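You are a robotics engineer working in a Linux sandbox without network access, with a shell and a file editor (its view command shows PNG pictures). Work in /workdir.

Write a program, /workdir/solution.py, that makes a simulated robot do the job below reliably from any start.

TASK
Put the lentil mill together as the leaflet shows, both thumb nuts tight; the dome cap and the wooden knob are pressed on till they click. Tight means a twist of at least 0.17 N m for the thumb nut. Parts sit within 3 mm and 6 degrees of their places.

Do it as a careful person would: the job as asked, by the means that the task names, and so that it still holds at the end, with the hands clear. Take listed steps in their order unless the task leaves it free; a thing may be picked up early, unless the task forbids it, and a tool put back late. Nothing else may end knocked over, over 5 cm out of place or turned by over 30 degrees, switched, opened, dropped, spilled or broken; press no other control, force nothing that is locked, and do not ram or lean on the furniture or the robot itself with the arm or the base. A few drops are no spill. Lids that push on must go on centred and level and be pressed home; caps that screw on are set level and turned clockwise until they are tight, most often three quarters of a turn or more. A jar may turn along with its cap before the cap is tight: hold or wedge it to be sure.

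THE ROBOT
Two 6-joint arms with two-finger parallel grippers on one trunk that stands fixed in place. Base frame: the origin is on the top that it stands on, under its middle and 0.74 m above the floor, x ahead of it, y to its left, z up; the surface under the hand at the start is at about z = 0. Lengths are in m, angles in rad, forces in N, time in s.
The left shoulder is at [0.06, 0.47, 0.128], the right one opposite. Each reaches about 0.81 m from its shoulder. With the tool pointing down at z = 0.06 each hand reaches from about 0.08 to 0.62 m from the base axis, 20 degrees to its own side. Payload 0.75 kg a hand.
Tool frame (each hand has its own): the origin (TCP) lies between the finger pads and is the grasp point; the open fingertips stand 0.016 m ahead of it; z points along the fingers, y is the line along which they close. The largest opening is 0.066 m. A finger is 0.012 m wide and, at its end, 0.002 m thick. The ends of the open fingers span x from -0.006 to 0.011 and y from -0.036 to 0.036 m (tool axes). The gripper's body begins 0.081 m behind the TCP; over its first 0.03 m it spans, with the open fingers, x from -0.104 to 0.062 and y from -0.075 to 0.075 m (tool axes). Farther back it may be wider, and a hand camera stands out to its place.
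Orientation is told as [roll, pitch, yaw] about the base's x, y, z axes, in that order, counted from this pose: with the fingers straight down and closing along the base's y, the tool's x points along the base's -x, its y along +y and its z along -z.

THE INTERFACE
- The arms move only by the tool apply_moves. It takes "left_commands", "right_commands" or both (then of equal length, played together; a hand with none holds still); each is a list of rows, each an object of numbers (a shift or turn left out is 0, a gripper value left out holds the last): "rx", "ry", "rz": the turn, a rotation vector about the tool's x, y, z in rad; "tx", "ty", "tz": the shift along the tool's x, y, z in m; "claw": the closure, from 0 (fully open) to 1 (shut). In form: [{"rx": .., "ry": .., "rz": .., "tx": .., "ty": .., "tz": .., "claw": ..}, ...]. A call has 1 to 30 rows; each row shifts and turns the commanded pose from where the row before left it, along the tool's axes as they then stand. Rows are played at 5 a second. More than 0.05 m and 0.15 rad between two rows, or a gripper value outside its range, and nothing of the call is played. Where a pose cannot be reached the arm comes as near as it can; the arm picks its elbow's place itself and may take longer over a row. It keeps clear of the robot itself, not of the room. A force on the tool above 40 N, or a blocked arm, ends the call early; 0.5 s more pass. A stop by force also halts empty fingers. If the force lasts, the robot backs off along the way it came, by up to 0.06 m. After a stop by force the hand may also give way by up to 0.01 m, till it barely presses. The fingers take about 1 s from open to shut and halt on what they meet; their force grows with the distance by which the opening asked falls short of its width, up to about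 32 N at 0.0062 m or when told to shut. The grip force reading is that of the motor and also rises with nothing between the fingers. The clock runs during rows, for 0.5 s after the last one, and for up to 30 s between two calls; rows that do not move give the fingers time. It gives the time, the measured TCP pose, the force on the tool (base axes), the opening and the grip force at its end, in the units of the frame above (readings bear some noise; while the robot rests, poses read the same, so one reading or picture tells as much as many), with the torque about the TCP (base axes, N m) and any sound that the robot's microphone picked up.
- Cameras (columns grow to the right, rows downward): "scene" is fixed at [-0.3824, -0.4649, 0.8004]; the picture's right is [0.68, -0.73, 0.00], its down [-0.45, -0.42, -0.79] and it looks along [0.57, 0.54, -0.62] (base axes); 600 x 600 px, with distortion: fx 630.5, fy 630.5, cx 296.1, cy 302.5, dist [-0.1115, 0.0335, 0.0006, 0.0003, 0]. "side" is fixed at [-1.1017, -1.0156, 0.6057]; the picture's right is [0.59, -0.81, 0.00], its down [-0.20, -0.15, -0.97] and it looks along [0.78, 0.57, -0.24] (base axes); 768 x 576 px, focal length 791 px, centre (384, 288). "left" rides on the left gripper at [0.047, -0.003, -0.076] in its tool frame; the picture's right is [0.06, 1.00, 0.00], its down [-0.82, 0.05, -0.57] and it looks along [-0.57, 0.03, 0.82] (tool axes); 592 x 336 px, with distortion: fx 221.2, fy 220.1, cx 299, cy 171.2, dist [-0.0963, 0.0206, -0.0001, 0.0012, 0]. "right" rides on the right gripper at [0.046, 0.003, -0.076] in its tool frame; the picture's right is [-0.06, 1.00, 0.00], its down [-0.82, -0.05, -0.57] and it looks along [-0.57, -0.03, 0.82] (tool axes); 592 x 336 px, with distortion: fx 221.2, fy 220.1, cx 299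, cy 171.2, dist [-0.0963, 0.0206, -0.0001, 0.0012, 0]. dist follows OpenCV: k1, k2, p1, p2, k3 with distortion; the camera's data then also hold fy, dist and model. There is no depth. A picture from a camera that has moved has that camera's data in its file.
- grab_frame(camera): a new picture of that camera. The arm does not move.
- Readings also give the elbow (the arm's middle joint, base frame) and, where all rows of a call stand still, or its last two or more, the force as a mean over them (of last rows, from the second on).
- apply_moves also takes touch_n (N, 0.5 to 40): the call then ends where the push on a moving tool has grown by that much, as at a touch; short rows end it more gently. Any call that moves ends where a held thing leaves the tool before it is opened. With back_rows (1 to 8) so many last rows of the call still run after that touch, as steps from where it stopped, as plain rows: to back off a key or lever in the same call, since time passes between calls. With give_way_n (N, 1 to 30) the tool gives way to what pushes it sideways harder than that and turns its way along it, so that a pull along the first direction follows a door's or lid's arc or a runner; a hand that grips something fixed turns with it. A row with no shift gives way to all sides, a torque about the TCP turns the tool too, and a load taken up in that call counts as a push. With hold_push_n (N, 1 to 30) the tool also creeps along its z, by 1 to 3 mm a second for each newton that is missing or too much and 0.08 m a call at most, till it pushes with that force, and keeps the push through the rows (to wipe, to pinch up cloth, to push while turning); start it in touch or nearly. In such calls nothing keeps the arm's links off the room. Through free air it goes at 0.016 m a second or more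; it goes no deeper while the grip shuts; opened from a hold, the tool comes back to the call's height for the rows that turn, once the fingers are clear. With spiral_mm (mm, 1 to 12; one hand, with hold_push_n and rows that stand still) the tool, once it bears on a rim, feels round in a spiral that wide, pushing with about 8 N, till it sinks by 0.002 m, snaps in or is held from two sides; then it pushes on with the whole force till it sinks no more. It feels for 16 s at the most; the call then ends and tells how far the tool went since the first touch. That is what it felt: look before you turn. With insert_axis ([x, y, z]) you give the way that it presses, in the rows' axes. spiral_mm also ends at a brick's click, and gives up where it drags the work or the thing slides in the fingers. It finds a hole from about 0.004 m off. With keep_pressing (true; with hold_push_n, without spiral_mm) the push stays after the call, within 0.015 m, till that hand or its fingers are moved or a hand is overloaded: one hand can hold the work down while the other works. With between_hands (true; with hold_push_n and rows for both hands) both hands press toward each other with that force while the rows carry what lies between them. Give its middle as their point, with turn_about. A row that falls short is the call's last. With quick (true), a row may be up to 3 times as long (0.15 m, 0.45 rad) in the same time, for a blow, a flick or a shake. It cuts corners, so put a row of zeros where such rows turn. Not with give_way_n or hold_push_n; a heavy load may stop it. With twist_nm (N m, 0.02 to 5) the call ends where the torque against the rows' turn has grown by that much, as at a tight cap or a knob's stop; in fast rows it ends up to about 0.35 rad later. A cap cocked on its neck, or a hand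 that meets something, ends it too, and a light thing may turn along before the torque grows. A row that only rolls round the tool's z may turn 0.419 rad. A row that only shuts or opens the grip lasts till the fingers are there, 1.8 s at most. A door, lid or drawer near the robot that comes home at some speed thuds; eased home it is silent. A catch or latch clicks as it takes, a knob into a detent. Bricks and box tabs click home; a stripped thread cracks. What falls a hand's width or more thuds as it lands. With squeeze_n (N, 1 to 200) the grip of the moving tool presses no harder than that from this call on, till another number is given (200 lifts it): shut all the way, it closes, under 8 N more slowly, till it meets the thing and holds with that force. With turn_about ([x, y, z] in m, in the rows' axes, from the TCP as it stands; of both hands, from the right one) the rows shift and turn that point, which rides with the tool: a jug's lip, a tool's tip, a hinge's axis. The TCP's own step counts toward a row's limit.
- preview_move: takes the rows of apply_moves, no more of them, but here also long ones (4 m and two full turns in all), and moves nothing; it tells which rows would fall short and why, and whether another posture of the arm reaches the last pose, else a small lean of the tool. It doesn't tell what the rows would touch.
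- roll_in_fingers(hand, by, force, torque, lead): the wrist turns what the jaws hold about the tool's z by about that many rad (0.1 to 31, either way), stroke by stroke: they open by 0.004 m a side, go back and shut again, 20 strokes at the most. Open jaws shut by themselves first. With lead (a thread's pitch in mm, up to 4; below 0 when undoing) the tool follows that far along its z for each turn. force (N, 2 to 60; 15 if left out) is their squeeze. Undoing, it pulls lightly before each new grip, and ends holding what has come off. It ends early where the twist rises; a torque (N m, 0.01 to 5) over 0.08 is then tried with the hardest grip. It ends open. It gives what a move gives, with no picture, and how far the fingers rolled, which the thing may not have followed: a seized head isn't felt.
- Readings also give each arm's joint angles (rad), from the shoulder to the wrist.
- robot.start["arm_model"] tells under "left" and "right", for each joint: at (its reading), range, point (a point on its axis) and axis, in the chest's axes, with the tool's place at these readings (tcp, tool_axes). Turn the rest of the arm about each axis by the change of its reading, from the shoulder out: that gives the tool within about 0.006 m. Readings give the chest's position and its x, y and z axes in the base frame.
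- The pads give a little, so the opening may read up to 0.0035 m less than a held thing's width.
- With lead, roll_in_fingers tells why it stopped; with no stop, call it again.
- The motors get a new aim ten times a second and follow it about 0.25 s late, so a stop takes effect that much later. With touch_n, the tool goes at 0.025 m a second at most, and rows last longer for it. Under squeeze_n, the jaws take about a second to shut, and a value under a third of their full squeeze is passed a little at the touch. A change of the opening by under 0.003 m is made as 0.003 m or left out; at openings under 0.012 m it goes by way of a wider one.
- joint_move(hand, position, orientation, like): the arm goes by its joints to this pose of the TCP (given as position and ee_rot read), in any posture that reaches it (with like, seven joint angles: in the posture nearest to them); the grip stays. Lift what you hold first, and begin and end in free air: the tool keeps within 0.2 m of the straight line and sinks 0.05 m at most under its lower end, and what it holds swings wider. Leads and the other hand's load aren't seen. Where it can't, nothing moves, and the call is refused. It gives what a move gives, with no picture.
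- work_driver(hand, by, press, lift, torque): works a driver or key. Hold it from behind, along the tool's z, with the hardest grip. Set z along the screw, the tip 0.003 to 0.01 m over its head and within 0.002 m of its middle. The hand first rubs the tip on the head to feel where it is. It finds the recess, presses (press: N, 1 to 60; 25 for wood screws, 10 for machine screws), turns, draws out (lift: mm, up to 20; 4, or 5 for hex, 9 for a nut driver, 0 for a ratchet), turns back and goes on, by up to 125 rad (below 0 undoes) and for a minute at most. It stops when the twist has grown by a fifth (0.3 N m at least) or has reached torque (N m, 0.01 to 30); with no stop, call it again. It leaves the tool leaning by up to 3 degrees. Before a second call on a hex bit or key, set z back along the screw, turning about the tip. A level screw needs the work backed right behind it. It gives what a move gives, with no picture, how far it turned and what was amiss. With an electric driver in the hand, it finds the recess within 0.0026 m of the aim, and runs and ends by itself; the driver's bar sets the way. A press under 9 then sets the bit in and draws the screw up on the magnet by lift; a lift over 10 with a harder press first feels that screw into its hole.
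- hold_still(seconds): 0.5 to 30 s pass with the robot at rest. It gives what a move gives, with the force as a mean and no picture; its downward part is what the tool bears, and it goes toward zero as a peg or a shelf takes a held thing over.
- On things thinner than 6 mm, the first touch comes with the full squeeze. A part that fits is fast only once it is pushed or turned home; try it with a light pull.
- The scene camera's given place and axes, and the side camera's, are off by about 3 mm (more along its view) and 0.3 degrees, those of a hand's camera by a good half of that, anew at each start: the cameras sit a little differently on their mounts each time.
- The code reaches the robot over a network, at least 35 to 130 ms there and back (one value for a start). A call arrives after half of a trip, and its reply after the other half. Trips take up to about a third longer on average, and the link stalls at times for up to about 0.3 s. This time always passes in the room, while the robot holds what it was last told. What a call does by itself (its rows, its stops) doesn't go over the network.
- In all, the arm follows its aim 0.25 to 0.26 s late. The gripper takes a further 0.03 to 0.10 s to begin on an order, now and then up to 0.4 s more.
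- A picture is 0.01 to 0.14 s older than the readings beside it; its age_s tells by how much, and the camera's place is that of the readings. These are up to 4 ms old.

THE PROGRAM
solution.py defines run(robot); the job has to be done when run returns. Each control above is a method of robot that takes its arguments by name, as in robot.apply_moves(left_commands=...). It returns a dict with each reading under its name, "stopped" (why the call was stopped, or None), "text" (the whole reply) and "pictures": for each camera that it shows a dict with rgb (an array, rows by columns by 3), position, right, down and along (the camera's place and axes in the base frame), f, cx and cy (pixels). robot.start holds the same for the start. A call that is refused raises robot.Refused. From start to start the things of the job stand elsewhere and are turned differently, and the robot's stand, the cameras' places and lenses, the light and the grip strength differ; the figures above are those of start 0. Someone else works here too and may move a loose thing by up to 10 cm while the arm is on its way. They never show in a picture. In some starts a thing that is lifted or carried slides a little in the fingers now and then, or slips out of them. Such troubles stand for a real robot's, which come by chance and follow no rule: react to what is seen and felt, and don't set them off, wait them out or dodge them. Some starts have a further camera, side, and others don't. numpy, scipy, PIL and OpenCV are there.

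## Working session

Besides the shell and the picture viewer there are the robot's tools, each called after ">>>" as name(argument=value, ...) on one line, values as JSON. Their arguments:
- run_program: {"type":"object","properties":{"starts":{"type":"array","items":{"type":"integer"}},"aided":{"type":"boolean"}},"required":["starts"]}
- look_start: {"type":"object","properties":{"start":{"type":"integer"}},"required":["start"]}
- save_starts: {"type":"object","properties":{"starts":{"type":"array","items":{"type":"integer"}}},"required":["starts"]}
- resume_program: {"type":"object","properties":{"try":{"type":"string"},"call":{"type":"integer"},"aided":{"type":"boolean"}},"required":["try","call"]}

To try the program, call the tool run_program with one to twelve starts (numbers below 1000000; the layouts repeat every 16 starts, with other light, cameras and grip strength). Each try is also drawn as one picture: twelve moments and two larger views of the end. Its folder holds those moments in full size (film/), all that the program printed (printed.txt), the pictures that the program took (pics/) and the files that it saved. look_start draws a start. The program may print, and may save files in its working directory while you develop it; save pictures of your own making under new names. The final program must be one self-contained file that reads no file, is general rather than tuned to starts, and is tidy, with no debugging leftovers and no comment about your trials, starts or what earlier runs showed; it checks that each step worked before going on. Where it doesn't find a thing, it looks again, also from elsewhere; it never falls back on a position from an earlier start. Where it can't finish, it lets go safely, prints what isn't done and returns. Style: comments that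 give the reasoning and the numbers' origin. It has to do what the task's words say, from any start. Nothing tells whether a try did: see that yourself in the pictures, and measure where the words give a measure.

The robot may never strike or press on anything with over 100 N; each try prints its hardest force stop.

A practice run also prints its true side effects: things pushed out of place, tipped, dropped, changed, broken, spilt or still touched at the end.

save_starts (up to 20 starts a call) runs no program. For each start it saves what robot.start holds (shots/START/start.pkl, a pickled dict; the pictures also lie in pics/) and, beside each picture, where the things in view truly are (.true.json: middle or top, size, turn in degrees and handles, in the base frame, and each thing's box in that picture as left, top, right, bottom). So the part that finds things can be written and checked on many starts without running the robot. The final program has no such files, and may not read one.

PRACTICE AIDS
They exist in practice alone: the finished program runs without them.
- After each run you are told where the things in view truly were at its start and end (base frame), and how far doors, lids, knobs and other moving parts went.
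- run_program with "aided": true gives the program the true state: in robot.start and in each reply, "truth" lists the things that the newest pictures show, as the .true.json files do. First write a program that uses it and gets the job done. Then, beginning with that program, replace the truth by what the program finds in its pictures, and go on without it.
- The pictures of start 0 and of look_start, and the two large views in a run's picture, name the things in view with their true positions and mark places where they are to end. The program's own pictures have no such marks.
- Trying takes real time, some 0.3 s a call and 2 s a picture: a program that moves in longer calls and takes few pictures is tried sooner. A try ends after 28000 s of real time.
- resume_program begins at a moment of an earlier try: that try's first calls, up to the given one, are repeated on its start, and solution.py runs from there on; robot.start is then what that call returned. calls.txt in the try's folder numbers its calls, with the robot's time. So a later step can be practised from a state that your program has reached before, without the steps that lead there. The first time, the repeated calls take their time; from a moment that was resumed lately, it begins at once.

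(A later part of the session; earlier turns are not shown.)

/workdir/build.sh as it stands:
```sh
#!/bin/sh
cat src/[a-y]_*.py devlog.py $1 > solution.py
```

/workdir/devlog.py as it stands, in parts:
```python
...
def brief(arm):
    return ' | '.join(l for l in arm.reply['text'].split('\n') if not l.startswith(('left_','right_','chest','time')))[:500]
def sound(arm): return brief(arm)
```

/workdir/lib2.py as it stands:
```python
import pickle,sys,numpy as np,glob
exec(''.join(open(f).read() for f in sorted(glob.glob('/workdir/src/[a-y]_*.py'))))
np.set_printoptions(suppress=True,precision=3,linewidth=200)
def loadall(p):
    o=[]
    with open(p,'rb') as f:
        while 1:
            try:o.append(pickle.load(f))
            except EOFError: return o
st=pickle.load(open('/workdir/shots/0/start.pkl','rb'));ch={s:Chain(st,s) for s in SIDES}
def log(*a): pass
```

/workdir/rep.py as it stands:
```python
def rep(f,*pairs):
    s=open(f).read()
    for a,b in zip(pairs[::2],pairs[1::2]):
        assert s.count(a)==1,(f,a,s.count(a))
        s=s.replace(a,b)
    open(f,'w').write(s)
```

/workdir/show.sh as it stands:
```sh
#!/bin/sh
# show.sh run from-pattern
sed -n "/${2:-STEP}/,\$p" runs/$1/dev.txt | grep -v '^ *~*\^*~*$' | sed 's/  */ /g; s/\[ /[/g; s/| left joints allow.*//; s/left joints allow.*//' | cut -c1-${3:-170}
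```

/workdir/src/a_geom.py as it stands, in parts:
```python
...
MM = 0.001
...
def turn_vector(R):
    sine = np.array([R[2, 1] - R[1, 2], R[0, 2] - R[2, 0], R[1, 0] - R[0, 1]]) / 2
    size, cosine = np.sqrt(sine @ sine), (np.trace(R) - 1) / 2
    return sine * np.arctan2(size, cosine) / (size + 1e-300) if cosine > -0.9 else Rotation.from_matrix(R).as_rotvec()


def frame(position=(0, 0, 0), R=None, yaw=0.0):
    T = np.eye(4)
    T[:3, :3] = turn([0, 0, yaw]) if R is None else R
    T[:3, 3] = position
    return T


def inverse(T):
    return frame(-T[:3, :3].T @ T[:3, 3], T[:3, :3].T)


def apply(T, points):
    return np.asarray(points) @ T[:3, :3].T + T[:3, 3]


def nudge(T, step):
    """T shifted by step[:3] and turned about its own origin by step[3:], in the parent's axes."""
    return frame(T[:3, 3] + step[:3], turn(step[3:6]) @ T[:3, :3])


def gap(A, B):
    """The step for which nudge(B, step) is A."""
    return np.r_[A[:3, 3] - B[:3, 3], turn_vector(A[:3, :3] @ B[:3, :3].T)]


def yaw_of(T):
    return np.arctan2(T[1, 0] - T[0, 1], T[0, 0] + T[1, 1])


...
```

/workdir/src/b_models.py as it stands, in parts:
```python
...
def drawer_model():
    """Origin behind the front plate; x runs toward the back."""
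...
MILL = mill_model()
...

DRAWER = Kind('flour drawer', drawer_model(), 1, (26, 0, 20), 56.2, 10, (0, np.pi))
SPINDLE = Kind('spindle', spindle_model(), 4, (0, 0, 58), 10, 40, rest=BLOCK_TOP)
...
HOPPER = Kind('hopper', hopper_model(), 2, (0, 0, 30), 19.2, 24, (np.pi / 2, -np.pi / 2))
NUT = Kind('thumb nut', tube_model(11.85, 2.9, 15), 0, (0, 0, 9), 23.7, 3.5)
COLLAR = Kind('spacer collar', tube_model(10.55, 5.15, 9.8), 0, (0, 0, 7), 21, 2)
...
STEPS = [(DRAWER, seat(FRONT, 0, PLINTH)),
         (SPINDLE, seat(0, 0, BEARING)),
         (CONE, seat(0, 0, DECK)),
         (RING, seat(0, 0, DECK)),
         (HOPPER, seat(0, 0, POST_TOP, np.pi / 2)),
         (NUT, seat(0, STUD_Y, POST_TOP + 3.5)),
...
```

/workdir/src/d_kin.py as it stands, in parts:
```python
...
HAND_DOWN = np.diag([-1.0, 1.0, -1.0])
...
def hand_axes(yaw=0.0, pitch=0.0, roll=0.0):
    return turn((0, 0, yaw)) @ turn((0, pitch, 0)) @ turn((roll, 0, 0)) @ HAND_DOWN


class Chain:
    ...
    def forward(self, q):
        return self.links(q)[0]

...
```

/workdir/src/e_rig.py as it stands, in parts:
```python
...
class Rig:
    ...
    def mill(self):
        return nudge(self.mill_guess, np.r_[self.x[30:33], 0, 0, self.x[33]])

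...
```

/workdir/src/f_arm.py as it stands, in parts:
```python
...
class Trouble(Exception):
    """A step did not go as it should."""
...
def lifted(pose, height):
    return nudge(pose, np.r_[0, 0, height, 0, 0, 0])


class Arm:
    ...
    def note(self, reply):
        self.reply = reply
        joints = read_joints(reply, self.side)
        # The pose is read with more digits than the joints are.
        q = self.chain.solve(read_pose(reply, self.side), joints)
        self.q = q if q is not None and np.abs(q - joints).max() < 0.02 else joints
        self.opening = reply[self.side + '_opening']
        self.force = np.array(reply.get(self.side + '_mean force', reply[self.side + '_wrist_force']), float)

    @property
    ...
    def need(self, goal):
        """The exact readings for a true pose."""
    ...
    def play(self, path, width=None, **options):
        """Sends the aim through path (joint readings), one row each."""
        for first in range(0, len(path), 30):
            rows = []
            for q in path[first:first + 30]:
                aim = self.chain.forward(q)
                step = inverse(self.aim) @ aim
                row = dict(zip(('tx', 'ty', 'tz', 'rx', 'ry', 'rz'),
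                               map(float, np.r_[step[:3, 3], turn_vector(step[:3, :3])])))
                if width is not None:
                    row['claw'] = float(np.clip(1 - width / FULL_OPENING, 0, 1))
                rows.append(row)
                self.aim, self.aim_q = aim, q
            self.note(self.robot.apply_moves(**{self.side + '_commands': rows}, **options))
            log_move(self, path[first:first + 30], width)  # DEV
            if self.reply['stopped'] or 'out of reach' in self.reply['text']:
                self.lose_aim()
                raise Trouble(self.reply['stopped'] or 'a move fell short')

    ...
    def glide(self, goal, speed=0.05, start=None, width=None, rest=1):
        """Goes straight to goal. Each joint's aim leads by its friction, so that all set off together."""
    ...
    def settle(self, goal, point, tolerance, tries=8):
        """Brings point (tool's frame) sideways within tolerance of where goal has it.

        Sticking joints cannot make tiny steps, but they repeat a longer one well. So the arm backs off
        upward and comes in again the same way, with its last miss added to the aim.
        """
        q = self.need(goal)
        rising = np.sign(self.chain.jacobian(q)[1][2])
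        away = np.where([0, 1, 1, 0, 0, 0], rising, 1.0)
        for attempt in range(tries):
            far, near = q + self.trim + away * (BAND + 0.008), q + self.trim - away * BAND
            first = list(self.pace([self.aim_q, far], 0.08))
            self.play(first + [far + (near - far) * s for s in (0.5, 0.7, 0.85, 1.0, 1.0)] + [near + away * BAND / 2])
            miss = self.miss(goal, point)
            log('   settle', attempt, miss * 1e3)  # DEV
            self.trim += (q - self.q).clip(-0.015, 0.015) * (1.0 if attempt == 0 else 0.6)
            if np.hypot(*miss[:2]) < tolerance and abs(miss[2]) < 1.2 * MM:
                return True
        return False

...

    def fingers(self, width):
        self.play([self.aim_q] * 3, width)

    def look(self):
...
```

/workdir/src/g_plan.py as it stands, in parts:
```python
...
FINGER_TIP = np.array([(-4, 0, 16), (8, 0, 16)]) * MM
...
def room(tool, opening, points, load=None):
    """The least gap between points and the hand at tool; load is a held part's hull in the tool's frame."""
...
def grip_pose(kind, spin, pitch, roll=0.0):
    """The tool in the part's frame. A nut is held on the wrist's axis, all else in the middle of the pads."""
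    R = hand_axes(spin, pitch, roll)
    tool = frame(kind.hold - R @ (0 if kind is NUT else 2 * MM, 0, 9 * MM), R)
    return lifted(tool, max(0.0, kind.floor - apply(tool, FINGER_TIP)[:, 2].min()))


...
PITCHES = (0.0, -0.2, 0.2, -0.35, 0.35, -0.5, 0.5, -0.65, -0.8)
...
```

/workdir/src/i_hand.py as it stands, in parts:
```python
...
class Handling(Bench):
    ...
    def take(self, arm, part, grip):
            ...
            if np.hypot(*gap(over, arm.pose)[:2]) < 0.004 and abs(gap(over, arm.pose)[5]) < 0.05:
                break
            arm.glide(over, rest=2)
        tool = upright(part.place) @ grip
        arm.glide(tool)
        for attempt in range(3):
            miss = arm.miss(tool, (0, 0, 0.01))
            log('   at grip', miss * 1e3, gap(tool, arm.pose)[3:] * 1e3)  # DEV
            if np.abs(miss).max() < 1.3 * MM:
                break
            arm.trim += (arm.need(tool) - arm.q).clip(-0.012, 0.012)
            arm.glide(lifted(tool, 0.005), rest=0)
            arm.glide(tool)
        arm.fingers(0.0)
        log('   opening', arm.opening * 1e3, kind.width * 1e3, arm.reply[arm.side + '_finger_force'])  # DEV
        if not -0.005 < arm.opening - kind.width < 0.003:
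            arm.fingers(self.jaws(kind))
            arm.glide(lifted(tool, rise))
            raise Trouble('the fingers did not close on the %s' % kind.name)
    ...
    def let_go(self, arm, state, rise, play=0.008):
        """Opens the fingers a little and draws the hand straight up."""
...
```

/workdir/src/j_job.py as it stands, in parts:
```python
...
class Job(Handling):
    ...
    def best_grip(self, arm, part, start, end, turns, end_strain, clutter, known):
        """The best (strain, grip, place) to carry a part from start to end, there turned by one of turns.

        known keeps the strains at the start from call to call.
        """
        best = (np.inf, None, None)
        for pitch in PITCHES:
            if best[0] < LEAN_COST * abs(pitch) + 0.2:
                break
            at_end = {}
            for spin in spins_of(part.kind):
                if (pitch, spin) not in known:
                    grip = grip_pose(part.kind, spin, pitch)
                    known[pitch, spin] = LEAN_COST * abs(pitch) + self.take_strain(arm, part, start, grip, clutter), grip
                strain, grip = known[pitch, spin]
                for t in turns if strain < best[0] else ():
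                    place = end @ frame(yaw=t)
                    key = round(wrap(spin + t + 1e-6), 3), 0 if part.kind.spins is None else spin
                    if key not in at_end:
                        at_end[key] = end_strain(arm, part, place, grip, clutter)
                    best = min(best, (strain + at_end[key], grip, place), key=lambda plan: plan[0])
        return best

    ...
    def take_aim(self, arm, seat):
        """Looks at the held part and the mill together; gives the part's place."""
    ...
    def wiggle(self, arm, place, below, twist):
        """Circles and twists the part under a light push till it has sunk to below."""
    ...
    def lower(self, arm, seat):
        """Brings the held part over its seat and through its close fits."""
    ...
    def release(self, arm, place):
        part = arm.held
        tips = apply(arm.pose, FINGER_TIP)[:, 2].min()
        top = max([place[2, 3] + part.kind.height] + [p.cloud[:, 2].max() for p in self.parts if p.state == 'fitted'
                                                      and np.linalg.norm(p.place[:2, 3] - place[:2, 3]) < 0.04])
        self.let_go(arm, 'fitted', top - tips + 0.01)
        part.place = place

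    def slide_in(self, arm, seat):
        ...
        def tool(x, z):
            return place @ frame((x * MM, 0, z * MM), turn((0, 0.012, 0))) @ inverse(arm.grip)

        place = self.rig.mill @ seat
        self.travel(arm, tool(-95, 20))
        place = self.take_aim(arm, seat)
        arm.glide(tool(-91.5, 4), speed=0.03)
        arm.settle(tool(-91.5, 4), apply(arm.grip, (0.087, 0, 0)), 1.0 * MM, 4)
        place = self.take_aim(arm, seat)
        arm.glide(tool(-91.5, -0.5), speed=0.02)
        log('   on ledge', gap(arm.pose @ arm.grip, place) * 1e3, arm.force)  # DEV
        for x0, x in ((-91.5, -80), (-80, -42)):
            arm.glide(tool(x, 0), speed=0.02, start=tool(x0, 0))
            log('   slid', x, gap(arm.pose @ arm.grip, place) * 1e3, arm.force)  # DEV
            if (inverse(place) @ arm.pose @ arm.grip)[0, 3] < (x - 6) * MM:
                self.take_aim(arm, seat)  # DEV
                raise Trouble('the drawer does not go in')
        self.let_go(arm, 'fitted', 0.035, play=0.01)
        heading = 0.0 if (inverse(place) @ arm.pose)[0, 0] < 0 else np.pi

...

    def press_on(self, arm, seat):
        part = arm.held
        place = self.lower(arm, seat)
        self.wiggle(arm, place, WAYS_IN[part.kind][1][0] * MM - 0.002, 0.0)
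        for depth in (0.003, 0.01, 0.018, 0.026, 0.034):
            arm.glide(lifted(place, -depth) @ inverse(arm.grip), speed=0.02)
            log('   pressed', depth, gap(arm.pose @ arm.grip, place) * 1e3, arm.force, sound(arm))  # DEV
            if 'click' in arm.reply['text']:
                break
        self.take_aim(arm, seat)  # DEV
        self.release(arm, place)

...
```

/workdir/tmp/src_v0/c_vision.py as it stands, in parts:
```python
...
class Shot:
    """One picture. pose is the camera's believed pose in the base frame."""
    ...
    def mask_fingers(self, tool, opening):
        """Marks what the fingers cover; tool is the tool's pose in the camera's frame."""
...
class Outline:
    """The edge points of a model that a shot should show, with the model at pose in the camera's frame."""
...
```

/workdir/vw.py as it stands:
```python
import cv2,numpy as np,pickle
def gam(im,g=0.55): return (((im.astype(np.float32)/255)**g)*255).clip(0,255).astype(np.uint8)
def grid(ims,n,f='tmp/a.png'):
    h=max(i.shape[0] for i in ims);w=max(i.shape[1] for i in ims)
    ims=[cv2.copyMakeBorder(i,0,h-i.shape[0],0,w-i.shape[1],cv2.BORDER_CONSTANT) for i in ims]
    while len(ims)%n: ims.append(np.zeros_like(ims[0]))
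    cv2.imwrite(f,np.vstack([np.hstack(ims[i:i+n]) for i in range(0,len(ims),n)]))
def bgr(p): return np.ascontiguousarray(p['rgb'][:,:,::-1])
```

```bash
cd /workdir && export OPENBLAS_NUM_THREADS=1 && python - <<'E'
from rep import rep
rep('src/f_arm.py',
"""                aim = self.chain.forward(q)
                step = inverse(self.aim) @ aim
                row = dict(zip(('tx', 'ty', 'tz', 'rx', 'ry', 'rz'),
                               map(float, np.r_[step[:3, 3], turn_vector(step[:3, :3])])))
""","""                step = gap(inverse(self.aim) @ self.chain.forward(q), np.eye(4))
                if abs(step[5]) > 0.15:
                    step[:5] = 0   # only a pure roll may be that long
                row = dict(zip(('tx', 'ty', 'tz', 'rx', 'ry', 'rz'), map(float, step)))
""",
"                self.aim, self.aim_q = aim, q\n","                self.aim, self.aim_q = self.aim @ nudge(np.eye(4), step), q\n",
"""        self.force = np.array(reply.get(self.side + '_mean force', reply[self.side + '_wrist_force']), float)
""","""        self.force = np.array(reply[self.side + '_wrist_force'], float)
        self.twist = reply[self.side + '_torque'][2]
""",
"(1.0 if attempt == 0 else 0.6)","/ (1.2 + 0.6 * attempt)".join(['',''])  ,
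"""    def fingers(self, width):
        self.play([self.aim_q] * 3, width)
""","""    def roll(self, wrist, step=0.4):
        \"\"\"Turns the last joint alone, to the reading wrist.\"\"\"
        end = np.r_[self.aim_q[:5], wrist]
        self.play(list(np.linspace(self.aim_q, end, 2 + int(abs(wrist - self.aim_q[5]) / step))[1:]) + [end] * 2)

    def fingers(self, width, squeeze=200):
        self.play([self.aim_q] * 3, width, squeeze_n=squeeze)
""")
rep('src/f_arm.py',"clip(-0.015, 0.015) * / (1.2","clip(-0.015, 0.015) / (1.2")
rep('src/b_models.py',"0, (0, 0, 9), 23.7, 3.5)","0, (0, 0, 14), 23.7, 7)",
"drawer_model(), 1, (26, 0, 20)","drawer_model(), 1, (21, 0, 20)")
rep('src/i_hand.py',"if np.abs(miss).max() < 1.3 * MM:","if np.abs(miss).max() < 1.6 * MM:",
"(arm.need(tool) - arm.q).clip(-0.012, 0.012)","0.7 * (arm.need(tool) - arm.q).clip(-0.012, 0.012)")
s=open('src/j_job.py').read()
a=s.index("        for x0, x in ((-91.5, -80)");b=s.index("    def press_on")
s=s[:a]+'''        for x0, x in ((-91.5, -80), (-80, -38)):
            arm.glide(tool(x, 0), speed=0.02, start=tool(x0, 0))
            log('   slid', x, gap(arm.pose @ arm.grip, place) * 1e3, arm.force)  # DEV
            if (inverse(place) @ arm.pose @ arm.grip)[0, 3] < (x - 6) * MM:
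                self.take_aim(arm, seat)  # DEV
                raise Trouble('the drawer does not go in')
        self.let_go(arm, 'fitted', 0.035, play=0.01)
        heading = 0.0 if (inverse(place) @ arm.pose)[0, 0] < 0 else np.pi
        out = (inverse(place) @ part.place)[0, 3] / MM

        def on_knob(x, z=0.0, y=0.0):
            return place @ frame(np.array([x - 21, y, 28 + z]) * MM, hand_axes(heading)) @ frame((-0.002, 0, 0))

        arm.glide(on_knob(out, 30), width=0.03)
        arm.glide(on_knob(out))
        arm.fingers(0.0)
        grip = inverse(arm.pose) @ place @ frame((out * MM, 0, 0))
        log('   on knob', gap(arm.pose, on_knob(out)) * 1e3, arm.opening * 1e3)  # DEV
        arm.glide(place @ frame((0.006, 0, 0.0005)) @ inverse(grip), speed=0.02)
        log('   pushed', gap(arm.pose @ grip, place) * 1e3, arm.force, sound(arm))  # DEV
        part.place = place
        arm.play([arm.q + arm.trim])
        arm.fingers(0.027)
        arm.glide(on_knob(-8, 70))

    def screw_on(self, arm, seat):
        part = arm.held
        place = self.lower(arm, seat)
        if not self.wiggle(arm, place, 0.009, 0.0):
            raise Trouble('the nut does not go onto its stud')
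        clockwise = arm.chain.senses[5]
        self.take_aim(arm, seat)  # DEV
        turned = 0.0
        for stroke in range(12):
            arm.fingers(0.0, 10)
            log('   grip', arm.opening * 1e3, arm.reply[arm.side + '_finger_force'])  # DEV
            turned += abs(2.9 * clockwise - arm.q[5])
            arm.roll(2.9 * clockwise)
            log('   rolled', turned, gap(arm.pose @ arm.grip, place)[:5] * 1e3, arm.twist, (arm.aim_q - arm.q)[5] * 1e3, arm.force, brief(arm))  # DEV
            self.take_aim(arm, seat)  # DEV
            tight = arm.twist > 0.11
            arm.fingers(NUT.width + 0.006)
            arm.roll(-2.9 * clockwise)
            if tight:
                break
            goal = lifted(place, max(0.0, 0.0065 - 0.001 * turned / 2 / np.pi)) @ inverse(arm.grip)
            arm.glide(frame(goal[:3, 3], hand_axes(yaw_of(arm.pose @ frame(R=HAND_DOWN)))))
        arm.fingers(0.0)
        for k in range(25):
            arm.roll(arm.aim_q[5] + 0.025 * clockwise)
            log('   tighten', arm.twist, arm.q[5] * 1e3, (arm.aim_q - arm.q)[5] * 1e3, brief(arm).split('left joints')[0])  # DEV
            if arm.twist > (0.33 if place[1, 3] > self.rig.mill[1, 3] else 0.9):
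                break
        self.take_aim(arm, seat)  # DEV
        self.release(arm, place)

'''+s[b:]
s=s.replace("        for pitch in PITCHES:\n","        for pitch in PITCHES[:1] if part.kind is NUT and end_strain == self.seat_strain else PITCHES:\n")
open('src/j_job.py','w').write(s)
E
./build.sh e6.py; grep -n "attempt)" src/f_arm.py; cat > t6.py <<'E'
from lib2 import *
H=apply(STEPS[4][1],HOPPER.cloud)
for h in (0,3,7):
  for op in (23.7,30):
    print(h,op,min(room(lifted(STEPS[5][1],h*MM)@grip_pose(NUT,a,0),op*MM,H[H[:,2]>0.1]) for a in np.arange(0,6.3,.1))*1e3,apply(lifted(STEPS[5][1],h*MM)@grip_pose(NUT,0,0),FINGER_TIP)[0,2]*1e3)
E
python t6.py
```

```text
163:            self.trim += (q - self.q).clip(-0.015, 0.015) / (1.2 + 0.6 * attempt)
0 23.7 3.1226062430555617 96.49999999999999
0 30 1.101960244950682 96.49999999999999
3 23.7 4.437437243055562 99.49999999999999
3 30 2.4167912449506828 99.49999999999999
7 23.7 6.002900159352462 103.5
7 30 3.89087298690682 103.5
```

```bash
cd /workdir && sed -i 's/0, (0, 0, 14), 23.7, 7)/0, (0, 0, 15), 23.7, 8)/' src/b_models.py && sed -i 's/arm.fingers(NUT.width + 0.006)/arm.fingers(NUT.width + 0.005)/' src/j_job.py && ./build.sh e6.py
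```

```text
(no output)
```

>>> run_program(starts=[5,8], aided=true)

```text
start 5: the program ran to its end; ended at 60 s after 30 calls; force stops 0; side effects: none; picture: runs/012_start5/film.png
truly, at the start (base frame, m): flour drawer middle [0.187, 0.189, 0.019], turned -106.0 degrees; spindle middle [0.404, -0.115, 0.059], turned -63.0 degrees; cone burr middle [0.438, 0.117, 0.01], turned 85.0 degrees; ring burr middle [0.097, 0.025, 0.01], turned -84.0 degrees; hopper middle [0.338, 0.375, 0.018], turned -124.0 degrees; spacer collar middle [0.249, -0.02, 0.005], turned 177.0 degrees; mill crank middle [0.293, -0.204, 0.013], turned 92.0 degrees; thumb nut middle [0.288, 0.225, 0.008], turned 163.0 degrees; thumb nut middle [0.195, -0.012, 0.008], turned -151.0 degrees; dome cap middle [0.527, -0.212, 0.007], turned 142.0 degrees; wooden knob middle [0.357, -0.213, 0.015], turned -6.0 degrees; spindle block middle [0.404, -0.115, 0.009], turned -63.0 degrees; red tape gun middle [0.364, -0.365, 0.029], turned 0.0 degrees; mill leaflet middle [0.62, 0.122, 0.133], turned -89.0 degrees; mung bean box middle [0.308, -0.491, 0.02], turned -88.0 degrees; wheat box middle [0.382, -0.491, 0.02], turned -92.0 degrees
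truly, at the end (base frame, m): flour drawer middle [0.097, 0.164, 0.019], turned -108.0 degrees; spindle middle [0.404, -0.115, 0.059], turned -63.0 degrees; cone burr middle [0.438, 0.117, 0.01], turned 85.0 degrees; ring burr middle [0.097, 0.025, 0.01], turned -84.0 degrees; hopper middle [0.338, 0.375, 0.018], turned -124.0 degrees; spacer collar middle [0.249, -0.02, 0.005], turned 177.0 degrees; mill crank middle [0.293, -0.204, 0.013], turned 92.0 degrees; thumb nut middle [0.288, 0.225, 0.008], turned 163.0 degrees; thumb nut middle [0.195, -0.012, 0.008], turned -151.0 degrees; dome cap middle [0.527, -0.212, 0.007], turned 142.0 degrees; wooden knob middle [0.357, -0.213, 0.015], turned -6.0 degrees; wheat box middle [0.382, -0.491, 0.02], turned -92.0 degrees; mung bean box middle [0.308, -0.491, 0.02], turned -88.0 degrees; red tape gun middle [0.364, -0.365, 0.029], turned 0.0 degrees; cress seed box middle [0.456, -0.491, 0.02], turned -94.0 degrees; red pepper tin middle [0.232, -0.491, 0.02], turned -90.0 degrees
trouble Trouble('the flour drawer is not where it was')

start 8: the program ran to its end; ended at 459 s after 296 calls; force stops 0; side effects: none; picture: runs/012_start8/film.png
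truly, at the start (base frame, m): flour drawer middle [0.158, 0.227, 0.019], turned -49.0 degrees; spindle middle [0.307, -0.009, 0.059], turned -108.0 degrees; cone burr middle [0.454, 0.055, 0.01], turned -156.0 degrees; ring burr middle [0.449, 0.17, 0.01], turned 155.0 degrees; hopper middle [0.231, 0.397, 0.018], turned -133.0 degrees; spacer collar middle [0.412, -0.138, 0.005], turned -126.0 degrees; mill crank middle [0.207, -0.014, 0.013], turned -5.0 degrees; thumb nut middle [0.37, 0.372, 0.008], turned -115.0 degrees; thumb nut middle [0.478, 0.26, 0.008], turned -65.0 degrees; dome cap middle [0.206, -0.118, 0.007], turned -128.0 degrees; wooden knob middle [0.181, 0.122, 0.015], turned -169.0 degrees; mung bean box middle [0.308, -0.391, 0.02], turned -88.0 degrees; red pepper tin middle [0.232, -0.391, 0.02], turned -90.0 degrees; brown carton left bottom flap middle [0.258, -0.545, 0.011], turned to 0.0 degrees (shut 90.0, open 0.0); wheat box middle [0.382, -0.391, 0.02], turned -92.0 degrees; brown carton left wall middle [0.35, -0.545, 0.011], turned to 2.0 degrees (shut 90.0, open 0.0)
truly, at the end (base frame, m): flour drawer middle [0.319, 0.169, 0.027], turned -90.0 degrees; spindle middle [0.345, 0.17, 0.098], turned -179.0 degrees; cone burr middle [0.344, 0.169, 0.076], turned -179.0 degrees; ring burr middle [0.344, 0.17, 0.076], turned 90.0 degrees; hopper middle [0.345, 0.169, 0.104], turned -90.0 degrees; spacer collar middle [0.175, 0.112, 0.005], turned -90.0 degrees; mill crank middle [0.207, -0.014, 0.013], turned -5.0 degrees; thumb nut middle [0.345, 0.24, 0.103], turned 19.0 degrees; thumb nut middle [0.345, 0.1, 0.103], turned 57.0 degrees; dome cap middle [0.206, -0.118, 0.007], turned -128.0 degrees; wooden knob middle [0.228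, 0.042, 0.015], turned 151.0 degrees; spindle block middle [0.306, -0.006, 0.009], turned -108.0 degrees; wheat box middle [0.382, -0.391, 0.02], turned -92.0 degrees; mung bean box middle [0.308, -0.391, 0.02], turned -88.0 degrees; brown carton left wall middle [0.35, -0.545, 0.011], turned to 2.0 degrees (shut 90.0, open 0.0); cress seed box middle [0.456, -0.391, 0.02], turned -94.0 degrees
truly, parts that move: brown carton left bottom flap turns from 90 (shut) to 0 (open) degrees: 0 at the start, 0 to 0 on the way, 0 at the end; brown carton left wall turns from 90 (shut) to 0 (open) degrees: 2 at the start, 2 to 2 on the way, 2 at the end; brown carton left top flap turns from 90 (shut) to 0 (open) degrees: 0 at the start, 0 to 0 on the way, 0 at the end; brown carton front bottom flap turns from 90 (shut) to 0 (open) degrees: 0 at the start, 0 to 0 on the way, 0 at the end
trouble Trouble('the spacer collar is not where it was')
```

```bash
cd /workdir && ./show.sh 012_start5 | head -4;  ./show.sh 012_start8 shift 200 | grep -v '^ File\| aim \|settle\|at grip\|wiggle 1\|gate\| held\| loose' | head -20; ./show.sh 012_start8 'STEP thumb' 200| grep -v '^ File\| aim \|settle\|at grip'
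```

```text
STEP flour drawer [156.2 197.8] 56.6
 plan 0.762 [array([-11.5, -16. ]), array([-11.5, -0.1])]
 #13 loose 0.11 312 [156.2 186.6 3.2] -18 T[97, 164, 19] -108 0
TROUBLE Traceback (most recent call last):
 shift left 0.009 [220. 40.]
 opening 24.9 26.6 33.5
 set down [1.5 -1.3 -2.1 -0.7 -1.2 1.6]
STEP flour drawer [133.8 206. ] 76.5
 plan 1.133 [array([0., -139.]), array([0. , 179.3])]
 opening 54.9 56.2 33.0
 on ledge [-90.4 2. 0.3 -4.6 6.7 0.9] [0.4 -0.3 5.3]
 slid -80 [-81.9 0.4 1. 1.7 13.1 -4.2] [-5.5 4.5 2.2]
 slid -38 [-39.3 -0.8 0.9 -2.7 9.4 2.1] [-4.9 4.5 1.9]
 on knob [-0.4 -0.2 -0.7 2.4 0.2 -1.2] 15.3
 pushed [-4.5 -2.3 0.3 5.9 15.8 -10.7] [-11. 7.8 4.2] 
STEP spindle [307. -9.] 121.1
 plan 0.267 [array([0., -3.]), array([0. , -75.7])]
 opening 8.7 10.0 32.9
 over [1.6 -0.6 14.7 -5. -8. -1.6]
 dipped [0.6 -0.1 7.6 7.3 3.3 -1.8] [-0.4 0.5 1.8] 
STEP cone burr [454. 55.] 161.4
 plan 2.579 [array([0., -6.]), array([0. , -30.7])]
 opening 27.9 28.3 32.6
 over [-0.8 1. 87.7 -14.9 -11.7 -2.5]
STEP thumb nut [370. 372.] 278.0
 plan 0.001 [array([0., -10.]), array([0. , -60.7])]
 #47 loose 0.7 146 [359.6 371.7 -1.6] -115 T[370, 372, 8] -115 0
 #48 loose 0.67 148 [359.9 371.5 -1.6] -115 T[370, 372, 8] -115 0
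 opening 22.8 23.7 32.9
 #49 held 0.61 87 [359.7 371.8 -1.7] -115 [0.2 0.1 0.1 0.2 0.2 0. ] T[370, 372, 8] -115 0
 #50 held 0.61 87 [337.9 239.5 116.7] -165 [-0. -0. -0. 0.1 0.4 0. ] T[347, 240, 125] -165 1
 #51 held 0.61 87 [334. 240. 100.7] -166 [0. 0. 0. -0.1 0.5 0. ] T[344, 241, 109] -166 0
 over [0.4 0.3 14.2 -4.4 -5.7 2.2]
 dipped [0.6 0.7 6.9 7.1 7.4 2.2] [-1.5 2.1 0.4] 
 wiggle 1.0 6.933 [-1.5 2.1 0.4]
 #52 held 0.6 87 [335.1 239.6 95.6] -166 [0.1 -0. -0.1 0.1 -1.1 -0. ] T[345, 240, 104] -166 0
 grip 23.4 11.6
 rolled 2.475 [2.1 -0.4 6.4 -1.7 8.5] 0.13 -13.537 [-0.5 1. -0.5] 
 #53 held 0.52 91 [334.7 239.9 95.2] 53 [-0.2 0. 0.2 0.2 0.6 0. ] T[345, 240, 103] 54 0
 tighten 0.15 2886.954 -11.954 
 tighten 0.13 2858.875 -8.875 
 tighten 0.11 2835.452 -10.452 
 tighten 0.13 2810.814 -10.814 
 tighten 0.14 2787.382 -12.382 
 tighten 0.16 2758.814 -8.814 
 tighten 0.18 2736.813 -11.813 
 tighten 0.14 2713.171 -13.171 
 tighten 0.12 2689.086 -14.086 
 tighten 0.17 2659.674 -9.674 
 tighten 0.14 2637.859 -12.859 
 tighten 0.15 2611.145 -11.145 
 tighten 0.16 2584.251 -9.251 
 tighten 0.14 2566.675 -16.675 
 tighten 0.13 2538.281 -13.281 
 tighten 0.12 2510.352 -10.352 
 tighten 0.16 2486.62 -11.62 
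 tighten 0.16 2461.584 -11.584 
 tighten 0.15 2435.778 -10.778 
 tighten 0.15 2417.404 -17.404 
 tighten 0.1 2390.67 -15.67 
 tighten 0.16 2359.359 -9.359 
 tighten 0.16 2341.991 -16.991 
 tighten 0.12 2312.051 -12.051 
 tighten 0.13 2291.65 -16.65 
 #54 held 0.45 86 [335. 240.8 94. ] -10 [1.2 -0. 0.1 -0. -2.6 -0. ] T[345, 240, 103] 19 0
STEP thumb nut [478. 260.] 350.0
 plan 0.0 [array([0., -5.]), array([0. , -60.7])]
 #55 loose 0.68 147 [467.5 259.3 -2. ] -65 T[478, 260, 8] -65 0
 #56 loose 0.67 149 [467.4 259. -1.6] -65 T[478, 260, 8] -65 0
 opening 22.2 23.7 32.6
 #57 held 0.69 86 [467.6 260.3 -1.9] -65 [-0.1 -0. 0.3 -0.1 0.4 -0.3] T[478, 261, 8] -65 0
 #58 held 0.56 85 [335. 99.8 112.5] -120 [-0. -0. 0.1 0.2 1.2 -0. ] T[344, 100, 120] -121 0
 #59 held 0.57 86 [333.9 100.4 102.2] -120 [0. 0. -0. 0. 0.8 -0. ] T[344, 101, 110] -121 0
 over [1.5 0.3 14.4 -7.5 -4.1 -2.8]
 dipped [1.2 1. 6.7 7.1 4.9 -2.9] [-2.2 4.2 2.9] 
 wiggle 1.0 6.717 [-2.2 4.2 2.9]
 #60 held 0.57 84 [335.2 99.7 96.1] -121 [0.1 -0. -0. 0.3 0.4 -0. ] T[345, 100, 104] -121 0
 grip 22.5 11.0
 rolled 2.703 [1.6 -0. 6.5 2.1 -12.8] 0.13 -10.45 [-0.1 0.9 1.2] 
 #61 held 0.51 85 [335.1 99.3 96. ] 85 [0.3 0.1 -0.1 0.2 -0.9 -0. ] T[345, 100, 103] 90 0
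 tighten 0.11 2877.901 -2.901 
 tighten 0.09 2853.507 -3.507 
 tighten 0.1 2828.236 -3.236 
 tighten 0.13 2812.069 -12.069 
 tighten 0.13 2779.9 -4.9 
 tighten 0.12 2753.286 -3.286 
 tighten 0.1 2735.206 -10.206 
 tighten 0.13 2707.178 -7.178 
 tighten 0.09 2684.304 -9.304 
 tighten 0.09 2656.867 -6.867 
 tighten 0.1 2632.818 -7.818 
 tighten 0.14 2600.264 -0.264 
 tighten 0.1 2580.529 -5.529 
 tighten 0.12 2553.66 -3.66 
 tighten 0.1 2526.86 -1.86 
 tighten 0.11 2501.924 -1.924 
 tighten 0.08 2482.298 -7.298 
 tighten 0.01 2449.98 0.02 
 tighten 0.1 2427.974 -2.974 
 tighten 0.12 2404.556 -4.556 
 tighten 0.1 2388.195 -13.195 
 tighten 0.09 2357.476 -7.476 
 tighten 0.13 2328.954 -3.954 
 tighten 0.13 2308.286 -8.286 
 tighten 0.08 2278.629 -3.629 
 #62 held 0.5 85 [335.5 100.7 94.1] 21 [2.2 -0.1 -0.2 0.1 -6.4 0.1] T[345, 100, 103] 56 0
STEP spacer collar [412. -138.] 422.2
 shift right 0.62 [180. 100.]
 #63 loose 0.74 144 [411.3 -143.3 2.3] -126 T[412, -138, 5] -126 0
 #64 loose 0.69 145 [411.8 -143.2 1.9] -126 T[412, -138, 5] -126 0
 opening 19.8 21.0 32.7
 #65 held 0.86 88 [410.5 -142.3 2.6] -124 [-0.9 1.3 -0.5 0.4 -0.3 -33. ] T[409, -138, 5] -124 4
 set down [-0.3 -0.5 -3.5 -7.1 0.4 -4.1]
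 plan 0.0 [array([0. , -59.8]), array([0. , -45.7])]
 #66 loose 0.25 141 [169.7 108.9 -0.8] -90 T[175, 112, 5] -90 0
TROUBLE Traceback (most recent call last):
 for n,(kind,seat) in enumerate(STEPS): job.step(kind,seat)
 self.take(self.left, part, grip)
 raise Trouble('the %s is not where it was' % kind.name)
<run_path>.Trouble: the spacer collar is not where it was
```

```bash
cd /workdir && export OPENBLAS_NUM_THREADS=1 && head -14 runs/012_start8/dev.txt | cut -c1-150; ./show.sh 012_start8 'STEP flour' | head -16; cat > t6.py <<'E'
from lib2 import *
np.set_printoptions(precision=1)
for side,path,q,F,op,held,t,known in loadall('runs/012_start8/moves.pkl'):
    if 100<t<123: print(t,held,len(path),ch[side].forward(path[-1])[:3,3]*1e3,ch[side].forward(q)[:3,3]*1e3,F,op)
for d in loadall('runs/012_start8/shots.pkl'):
    t=[x for x in d['truth'] or [] if 'drawer' in x['name']]
    if t and d['number']>15: print(d['number'],t[0]['centre'],t[0]['yaw'],t[0]['tilt'],end=';')
E
python t6.py
```

```text
   #2 mill 0.26 881 [ -5.4 -16.4 -24.7 -35.9  90.6 -26.9] 
   #3 mill 0.25 705 [   2.   -23.4  -16.5 -115.3  -40.     4.9] 
   #4 mill 0.36 945 [  1.2 -24.2 -13.5 -35.6  15.6 -27.1] 
   #5 mill 0.26 802 [ 11.3 -15.  -16.2 -65.5   7.5 -77.9] 
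   #6 mill 0.26 786 [ -2.  -24.5 -15.5 -41.  -11.6  63.7] 
   #7 mill 0.8 702 [  2.7 -16.9  -0.2  -8.1 -42.8 -87.1] 
   #8 mill 0.79 750 [ 1.9 -0.5 -0.2 -2.4 -1.2 -0.9] 
   #9 mill 0.75 866 [ 1.6 -1.2  1.7 10.7  5.5  7.5] 
   #10 mill 0.77 907 [-0.6  0.  -1.8 -4.7  4.3 -0.9] 
   #11 mill 0.77 701 [-0.9 -0.4 -0.2 -5.6 11.6 -2.1] 
   #12 mill 0.75 664 [-0.9 -0.9  0.2 -4.8 11.2 -0.5] 
   #13 mill 0.72 592 [-0.6 -0.5  0.  -4.3 13.8 -0.6] 
   #14 mill 0.76 590 [-0.6  0.2  0.1 -1.   6.3 -0.9] 
rig [-0.7 -0.3  0.9  1.7  1.5  3.7] [0. 0. 0. 0. 0. 0.] [ 0.6 -0.5 -3.3] [0. 0. 0.] [335.1 169.6  -0. ] 11
STEP flour drawer [133.8 206. ] 76.5
 plan 1.133 [array([0., -139.]), array([0. , 179.3])]
 #18 loose 0.51 229 [126.4 208.7 1.3] 40 T[158, 227, 19] -49 0
 #19 loose 0.54 233 [123.4 206. 1.6] 40 T[158, 227, 19] -49 0
 at grip [0.9 -1.4 1.5] [-7.4 1.1 -4.7]
 opening 54.9 56.2 33.0
 #20 held 0.45 155 [121.6 208.2 1.5] 39 [0.1 -0.2 0.1 -0.7 -4.5 10.3] T[156, 229, 18] -50 0
 #21 held 0.43 152 [183.5 173.9 28.9] -1 [0.3 0. -0.1 0.2 -3.6 -0.2] T[224, 174, 46] -90 1
 #21 aim 0.0 0 [0. -0. -0. 0. 0. -0.] 
 settle 0 [1.6 -0.9 1.9]
 settle 1 [-0.6 -0.5 0.2]
 #22 held 0.47 152 [192.1 172.2 11.5] -1 [1.7 0. 0. -0.1 0.1 -0.5] T[231, 173, 29] -90 1
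 #22 aim 0.0 0 [0. 0. -0. -0. -0. -0.] 
 on ledge [-90.4 2. 0.3 -4.6 6.7 0.9] [0.4 -0.3 5.3]
 slid -80 [-81.9 0.4 1. 1.7 13.1 -4.2] [-5.5 4.5 2.2]
 slid -38 [-39.3 -0.8 0.9 -2.7 9.4 2.1] [-4.9 4.5 1.9]
103.3 flour drawer 14 [272.3 158.1  43.2] [265.3 161.   38.5] [-4.9  4.5  1.9] 0.0549
104.1 flour drawer 1 [268.3 157.   46.3] [265.6 160.4  38.7] [ 2.  -3.6 -0.4] 0.0549
105.4 flour drawer 3 [268.3 157.   46.3] [265.2 160.9  38.7] [-0.2  0.4 -1.4] 0.066
107.2 None 6 [269.4 155.9  88.3] [265.6 161.3  74.6] [-0.3 -0.2 -3.8] 0.066
109.2 None 7 [226.7 159.6  78.1] [226.  161.6  69.7] [ 4.8 -5.3 -1.6] 0.03
111.1 None 7 [228.7 161.5  40.1] [225.7 161.6  37.9] [ 0.3 -1.3  3.1] 0.03
112.7 None 3 [228.7 161.5  40.1] [226.  161.9  37.7] [-0.3 -0.3  3.5] 0.0153
116.2 None 15 [277.6 157.9  44. ] [261.9 159.8  38.3] [-11.    7.8   4.2] 0.0153
117.0 None 1 [264.9 155.8  46.1] [261.9 159.5  38.5] [ 2.5 -2.6  1.2] 0.0153
118.3 None 3 [264.9 155.8  46.1] [261.8 159.3  38.6] [ 1.8 -3.6 -1.1] 0.0273
121.1 None 11 [260.5 158.  123.4] [258.6 163.1 112.1] [ 1.8 -1.7 -3.8] 0.0273
16 [0.158, 0.227, 0.019] -49.0 0;17 [0.158, 0.227, 0.019] -49.0 0;18 [0.158, 0.227, 0.019] -49.0 0;19 [0.158, 0.227, 0.019] -49.0 0;20 [0.156, 0.229, 0.018] -50.0 0;21 [0.224, 0.174, 0.046] -90.0 1;22 [0.231, 0.173, 0.029] -90.0 1;23 [0.319, 0.169, 0.027] -90.0 0;24 [0.319, 0.169, 0.027] -90.0 0;25 [0.319, 0.169, 0.027] -90.0 0;26 [0.319, 0.169, 0.027] -90.0 0;27 [0.319, 0.169, 0.027] -90.0 0;28 [0.319, 0.169, 0.027] -90.0 0;29 [0.319, 0.169, 0.027] -90.0 0;30 [0.319, 0.169, 0.027] -90.0 0;31 [0.319, 0.169, 0.027] -90.0 0;32 [0.319, 0.169, 0.027] -90.0 0;33 [0.319, 0.169, 0.027] -90.0 0;34 [0.319, 0.169, 0.027] -90.0 0;35 [0.319, 0.169, 0.027] -90.0 0;36 [0.319, 0.169, 0.027] -90.0 0;37 [0.319, 0.169, 0.027] -90.0 0;38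 [0.319, 0.169, 0.027] -90.0 0;39 [0.319, 0.169, 0.027] -90.0 0;40 [0.319, 0.169, 0.027] -90.0 0;41 [0.319, 0.169, 0.027] -90.0 0;42 [0.319, 0.169, 0.027] -90.0 0;43 [0.319, 0.169, 0.027] -90.0 0;44 [0.319, 0.169, 0.027] -90.0 0;45 [0.319, 0.169, 0.027] -90.0 0;46 [0.319, 0.169, 0.027] -90.0 0;47 [0.319, 0.169, 0.027] -90.0 0;48 [0.319, 0.169, 0.027] -90.0 0;49 [0.319, 0.169, 0.027] -90.0 0;50 [0.319, 0.169, 0.027] -90.0 0;51 [0.319, 0.169, 0.027] -90.0 0;52 [0.319, 0.169, 0.027] -90.0 0;53 [0.319, 0.169, 0.027] -90.0 0;54 [0.319, 0.169, 0.027] -90.0 0;55 [0.319, 0.169, 0.027] -90.0 0;56 [0.319, 0.169, 0.027] -90.0 0;57 [0.319, 0.169, 0.027] -90.0 0;58 [0.319, 0.169, 0.027] -90.0 0;59 [0.319, 0.169, 0.027] -90.0 0;60 [0.319, 0.169, 0.027] -90.0 0;61 [0.319, 0.169, 0.027] -90.0 0;62 [0.319, 0.169, 0.027] -90.0 0;63 [0.319, 0.169, 0.027] -90.0 0;64 [0.319, 0.169, 0.027] -90.0 0;65 [0.319, 0.169, 0.027] -90.0 0;66 [0.319, 0.169, 0.027] -90.0 0;
```

```bash
cd /workdir && export OPENBLAS_NUM_THREADS=1 && cat >> lib2.py <<'E'
from vw import grid,gam
def mkshot(d):
    s=Shot.__new__(Shot);s.rgb=cv2.imdecode(d['png'],1);s.image=cv2.GaussianBlur(s.rgb.astype(np.float32),(0,0),0.6)
    for k in('focal','centre','dist','pose','side','q','opening','tool','number','truth','tag'): setattr(s,k,d.get(k))
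    s.free=np.ones(s.rgb.shape[:2],bool);s.fields={}
    if s.side: s.mask_fingers(inverse(s.pose)@s.tool,s.opening)
    return s
def shots_of(run): return {d['number']:mkshot(d) for d in loadall(f'/workdir/runs/{run}/shots.pkl')}
def draw(s,items,k=1,g=0.7):
    im=cv2.resize(gam(np.ascontiguousarray(s.rgb[:,:,::-1]),g),None,fx=k,fy=k,interpolation=cv2.INTER_CUBIC)
    for n,(model,pose) in enumerate(items):
        for u,v in Outline(s,model,pose).pixels: im[int((v+.5)*k),int((u+.5)*k)]=[(0,255,0),(255,0,255),(0,255,255),(255,255,0)][n%4]
    cv2.putText(im,str(s.number),(5,20),0,0.6,(0,255,255),2)
    return im
MODELS={k.name:k.model for k,_ in STEPS};MODELS['']=MILL
E
cat > t6.py <<'E'
from lib2 import *
S=shots_of('012_start8');si={n:p for n,t,nm,p,sc in loadall('runs/012_start8/sights.pkl')}
S[1].rgb=S[1].rgb
grid([draw(S[1],[])[130:466,4:596]]+[draw(S[n],[(MILL,si[n])]) for n in (2,3,4,5,6)],2)
E
python t6.py
```

```text
(no output)
```

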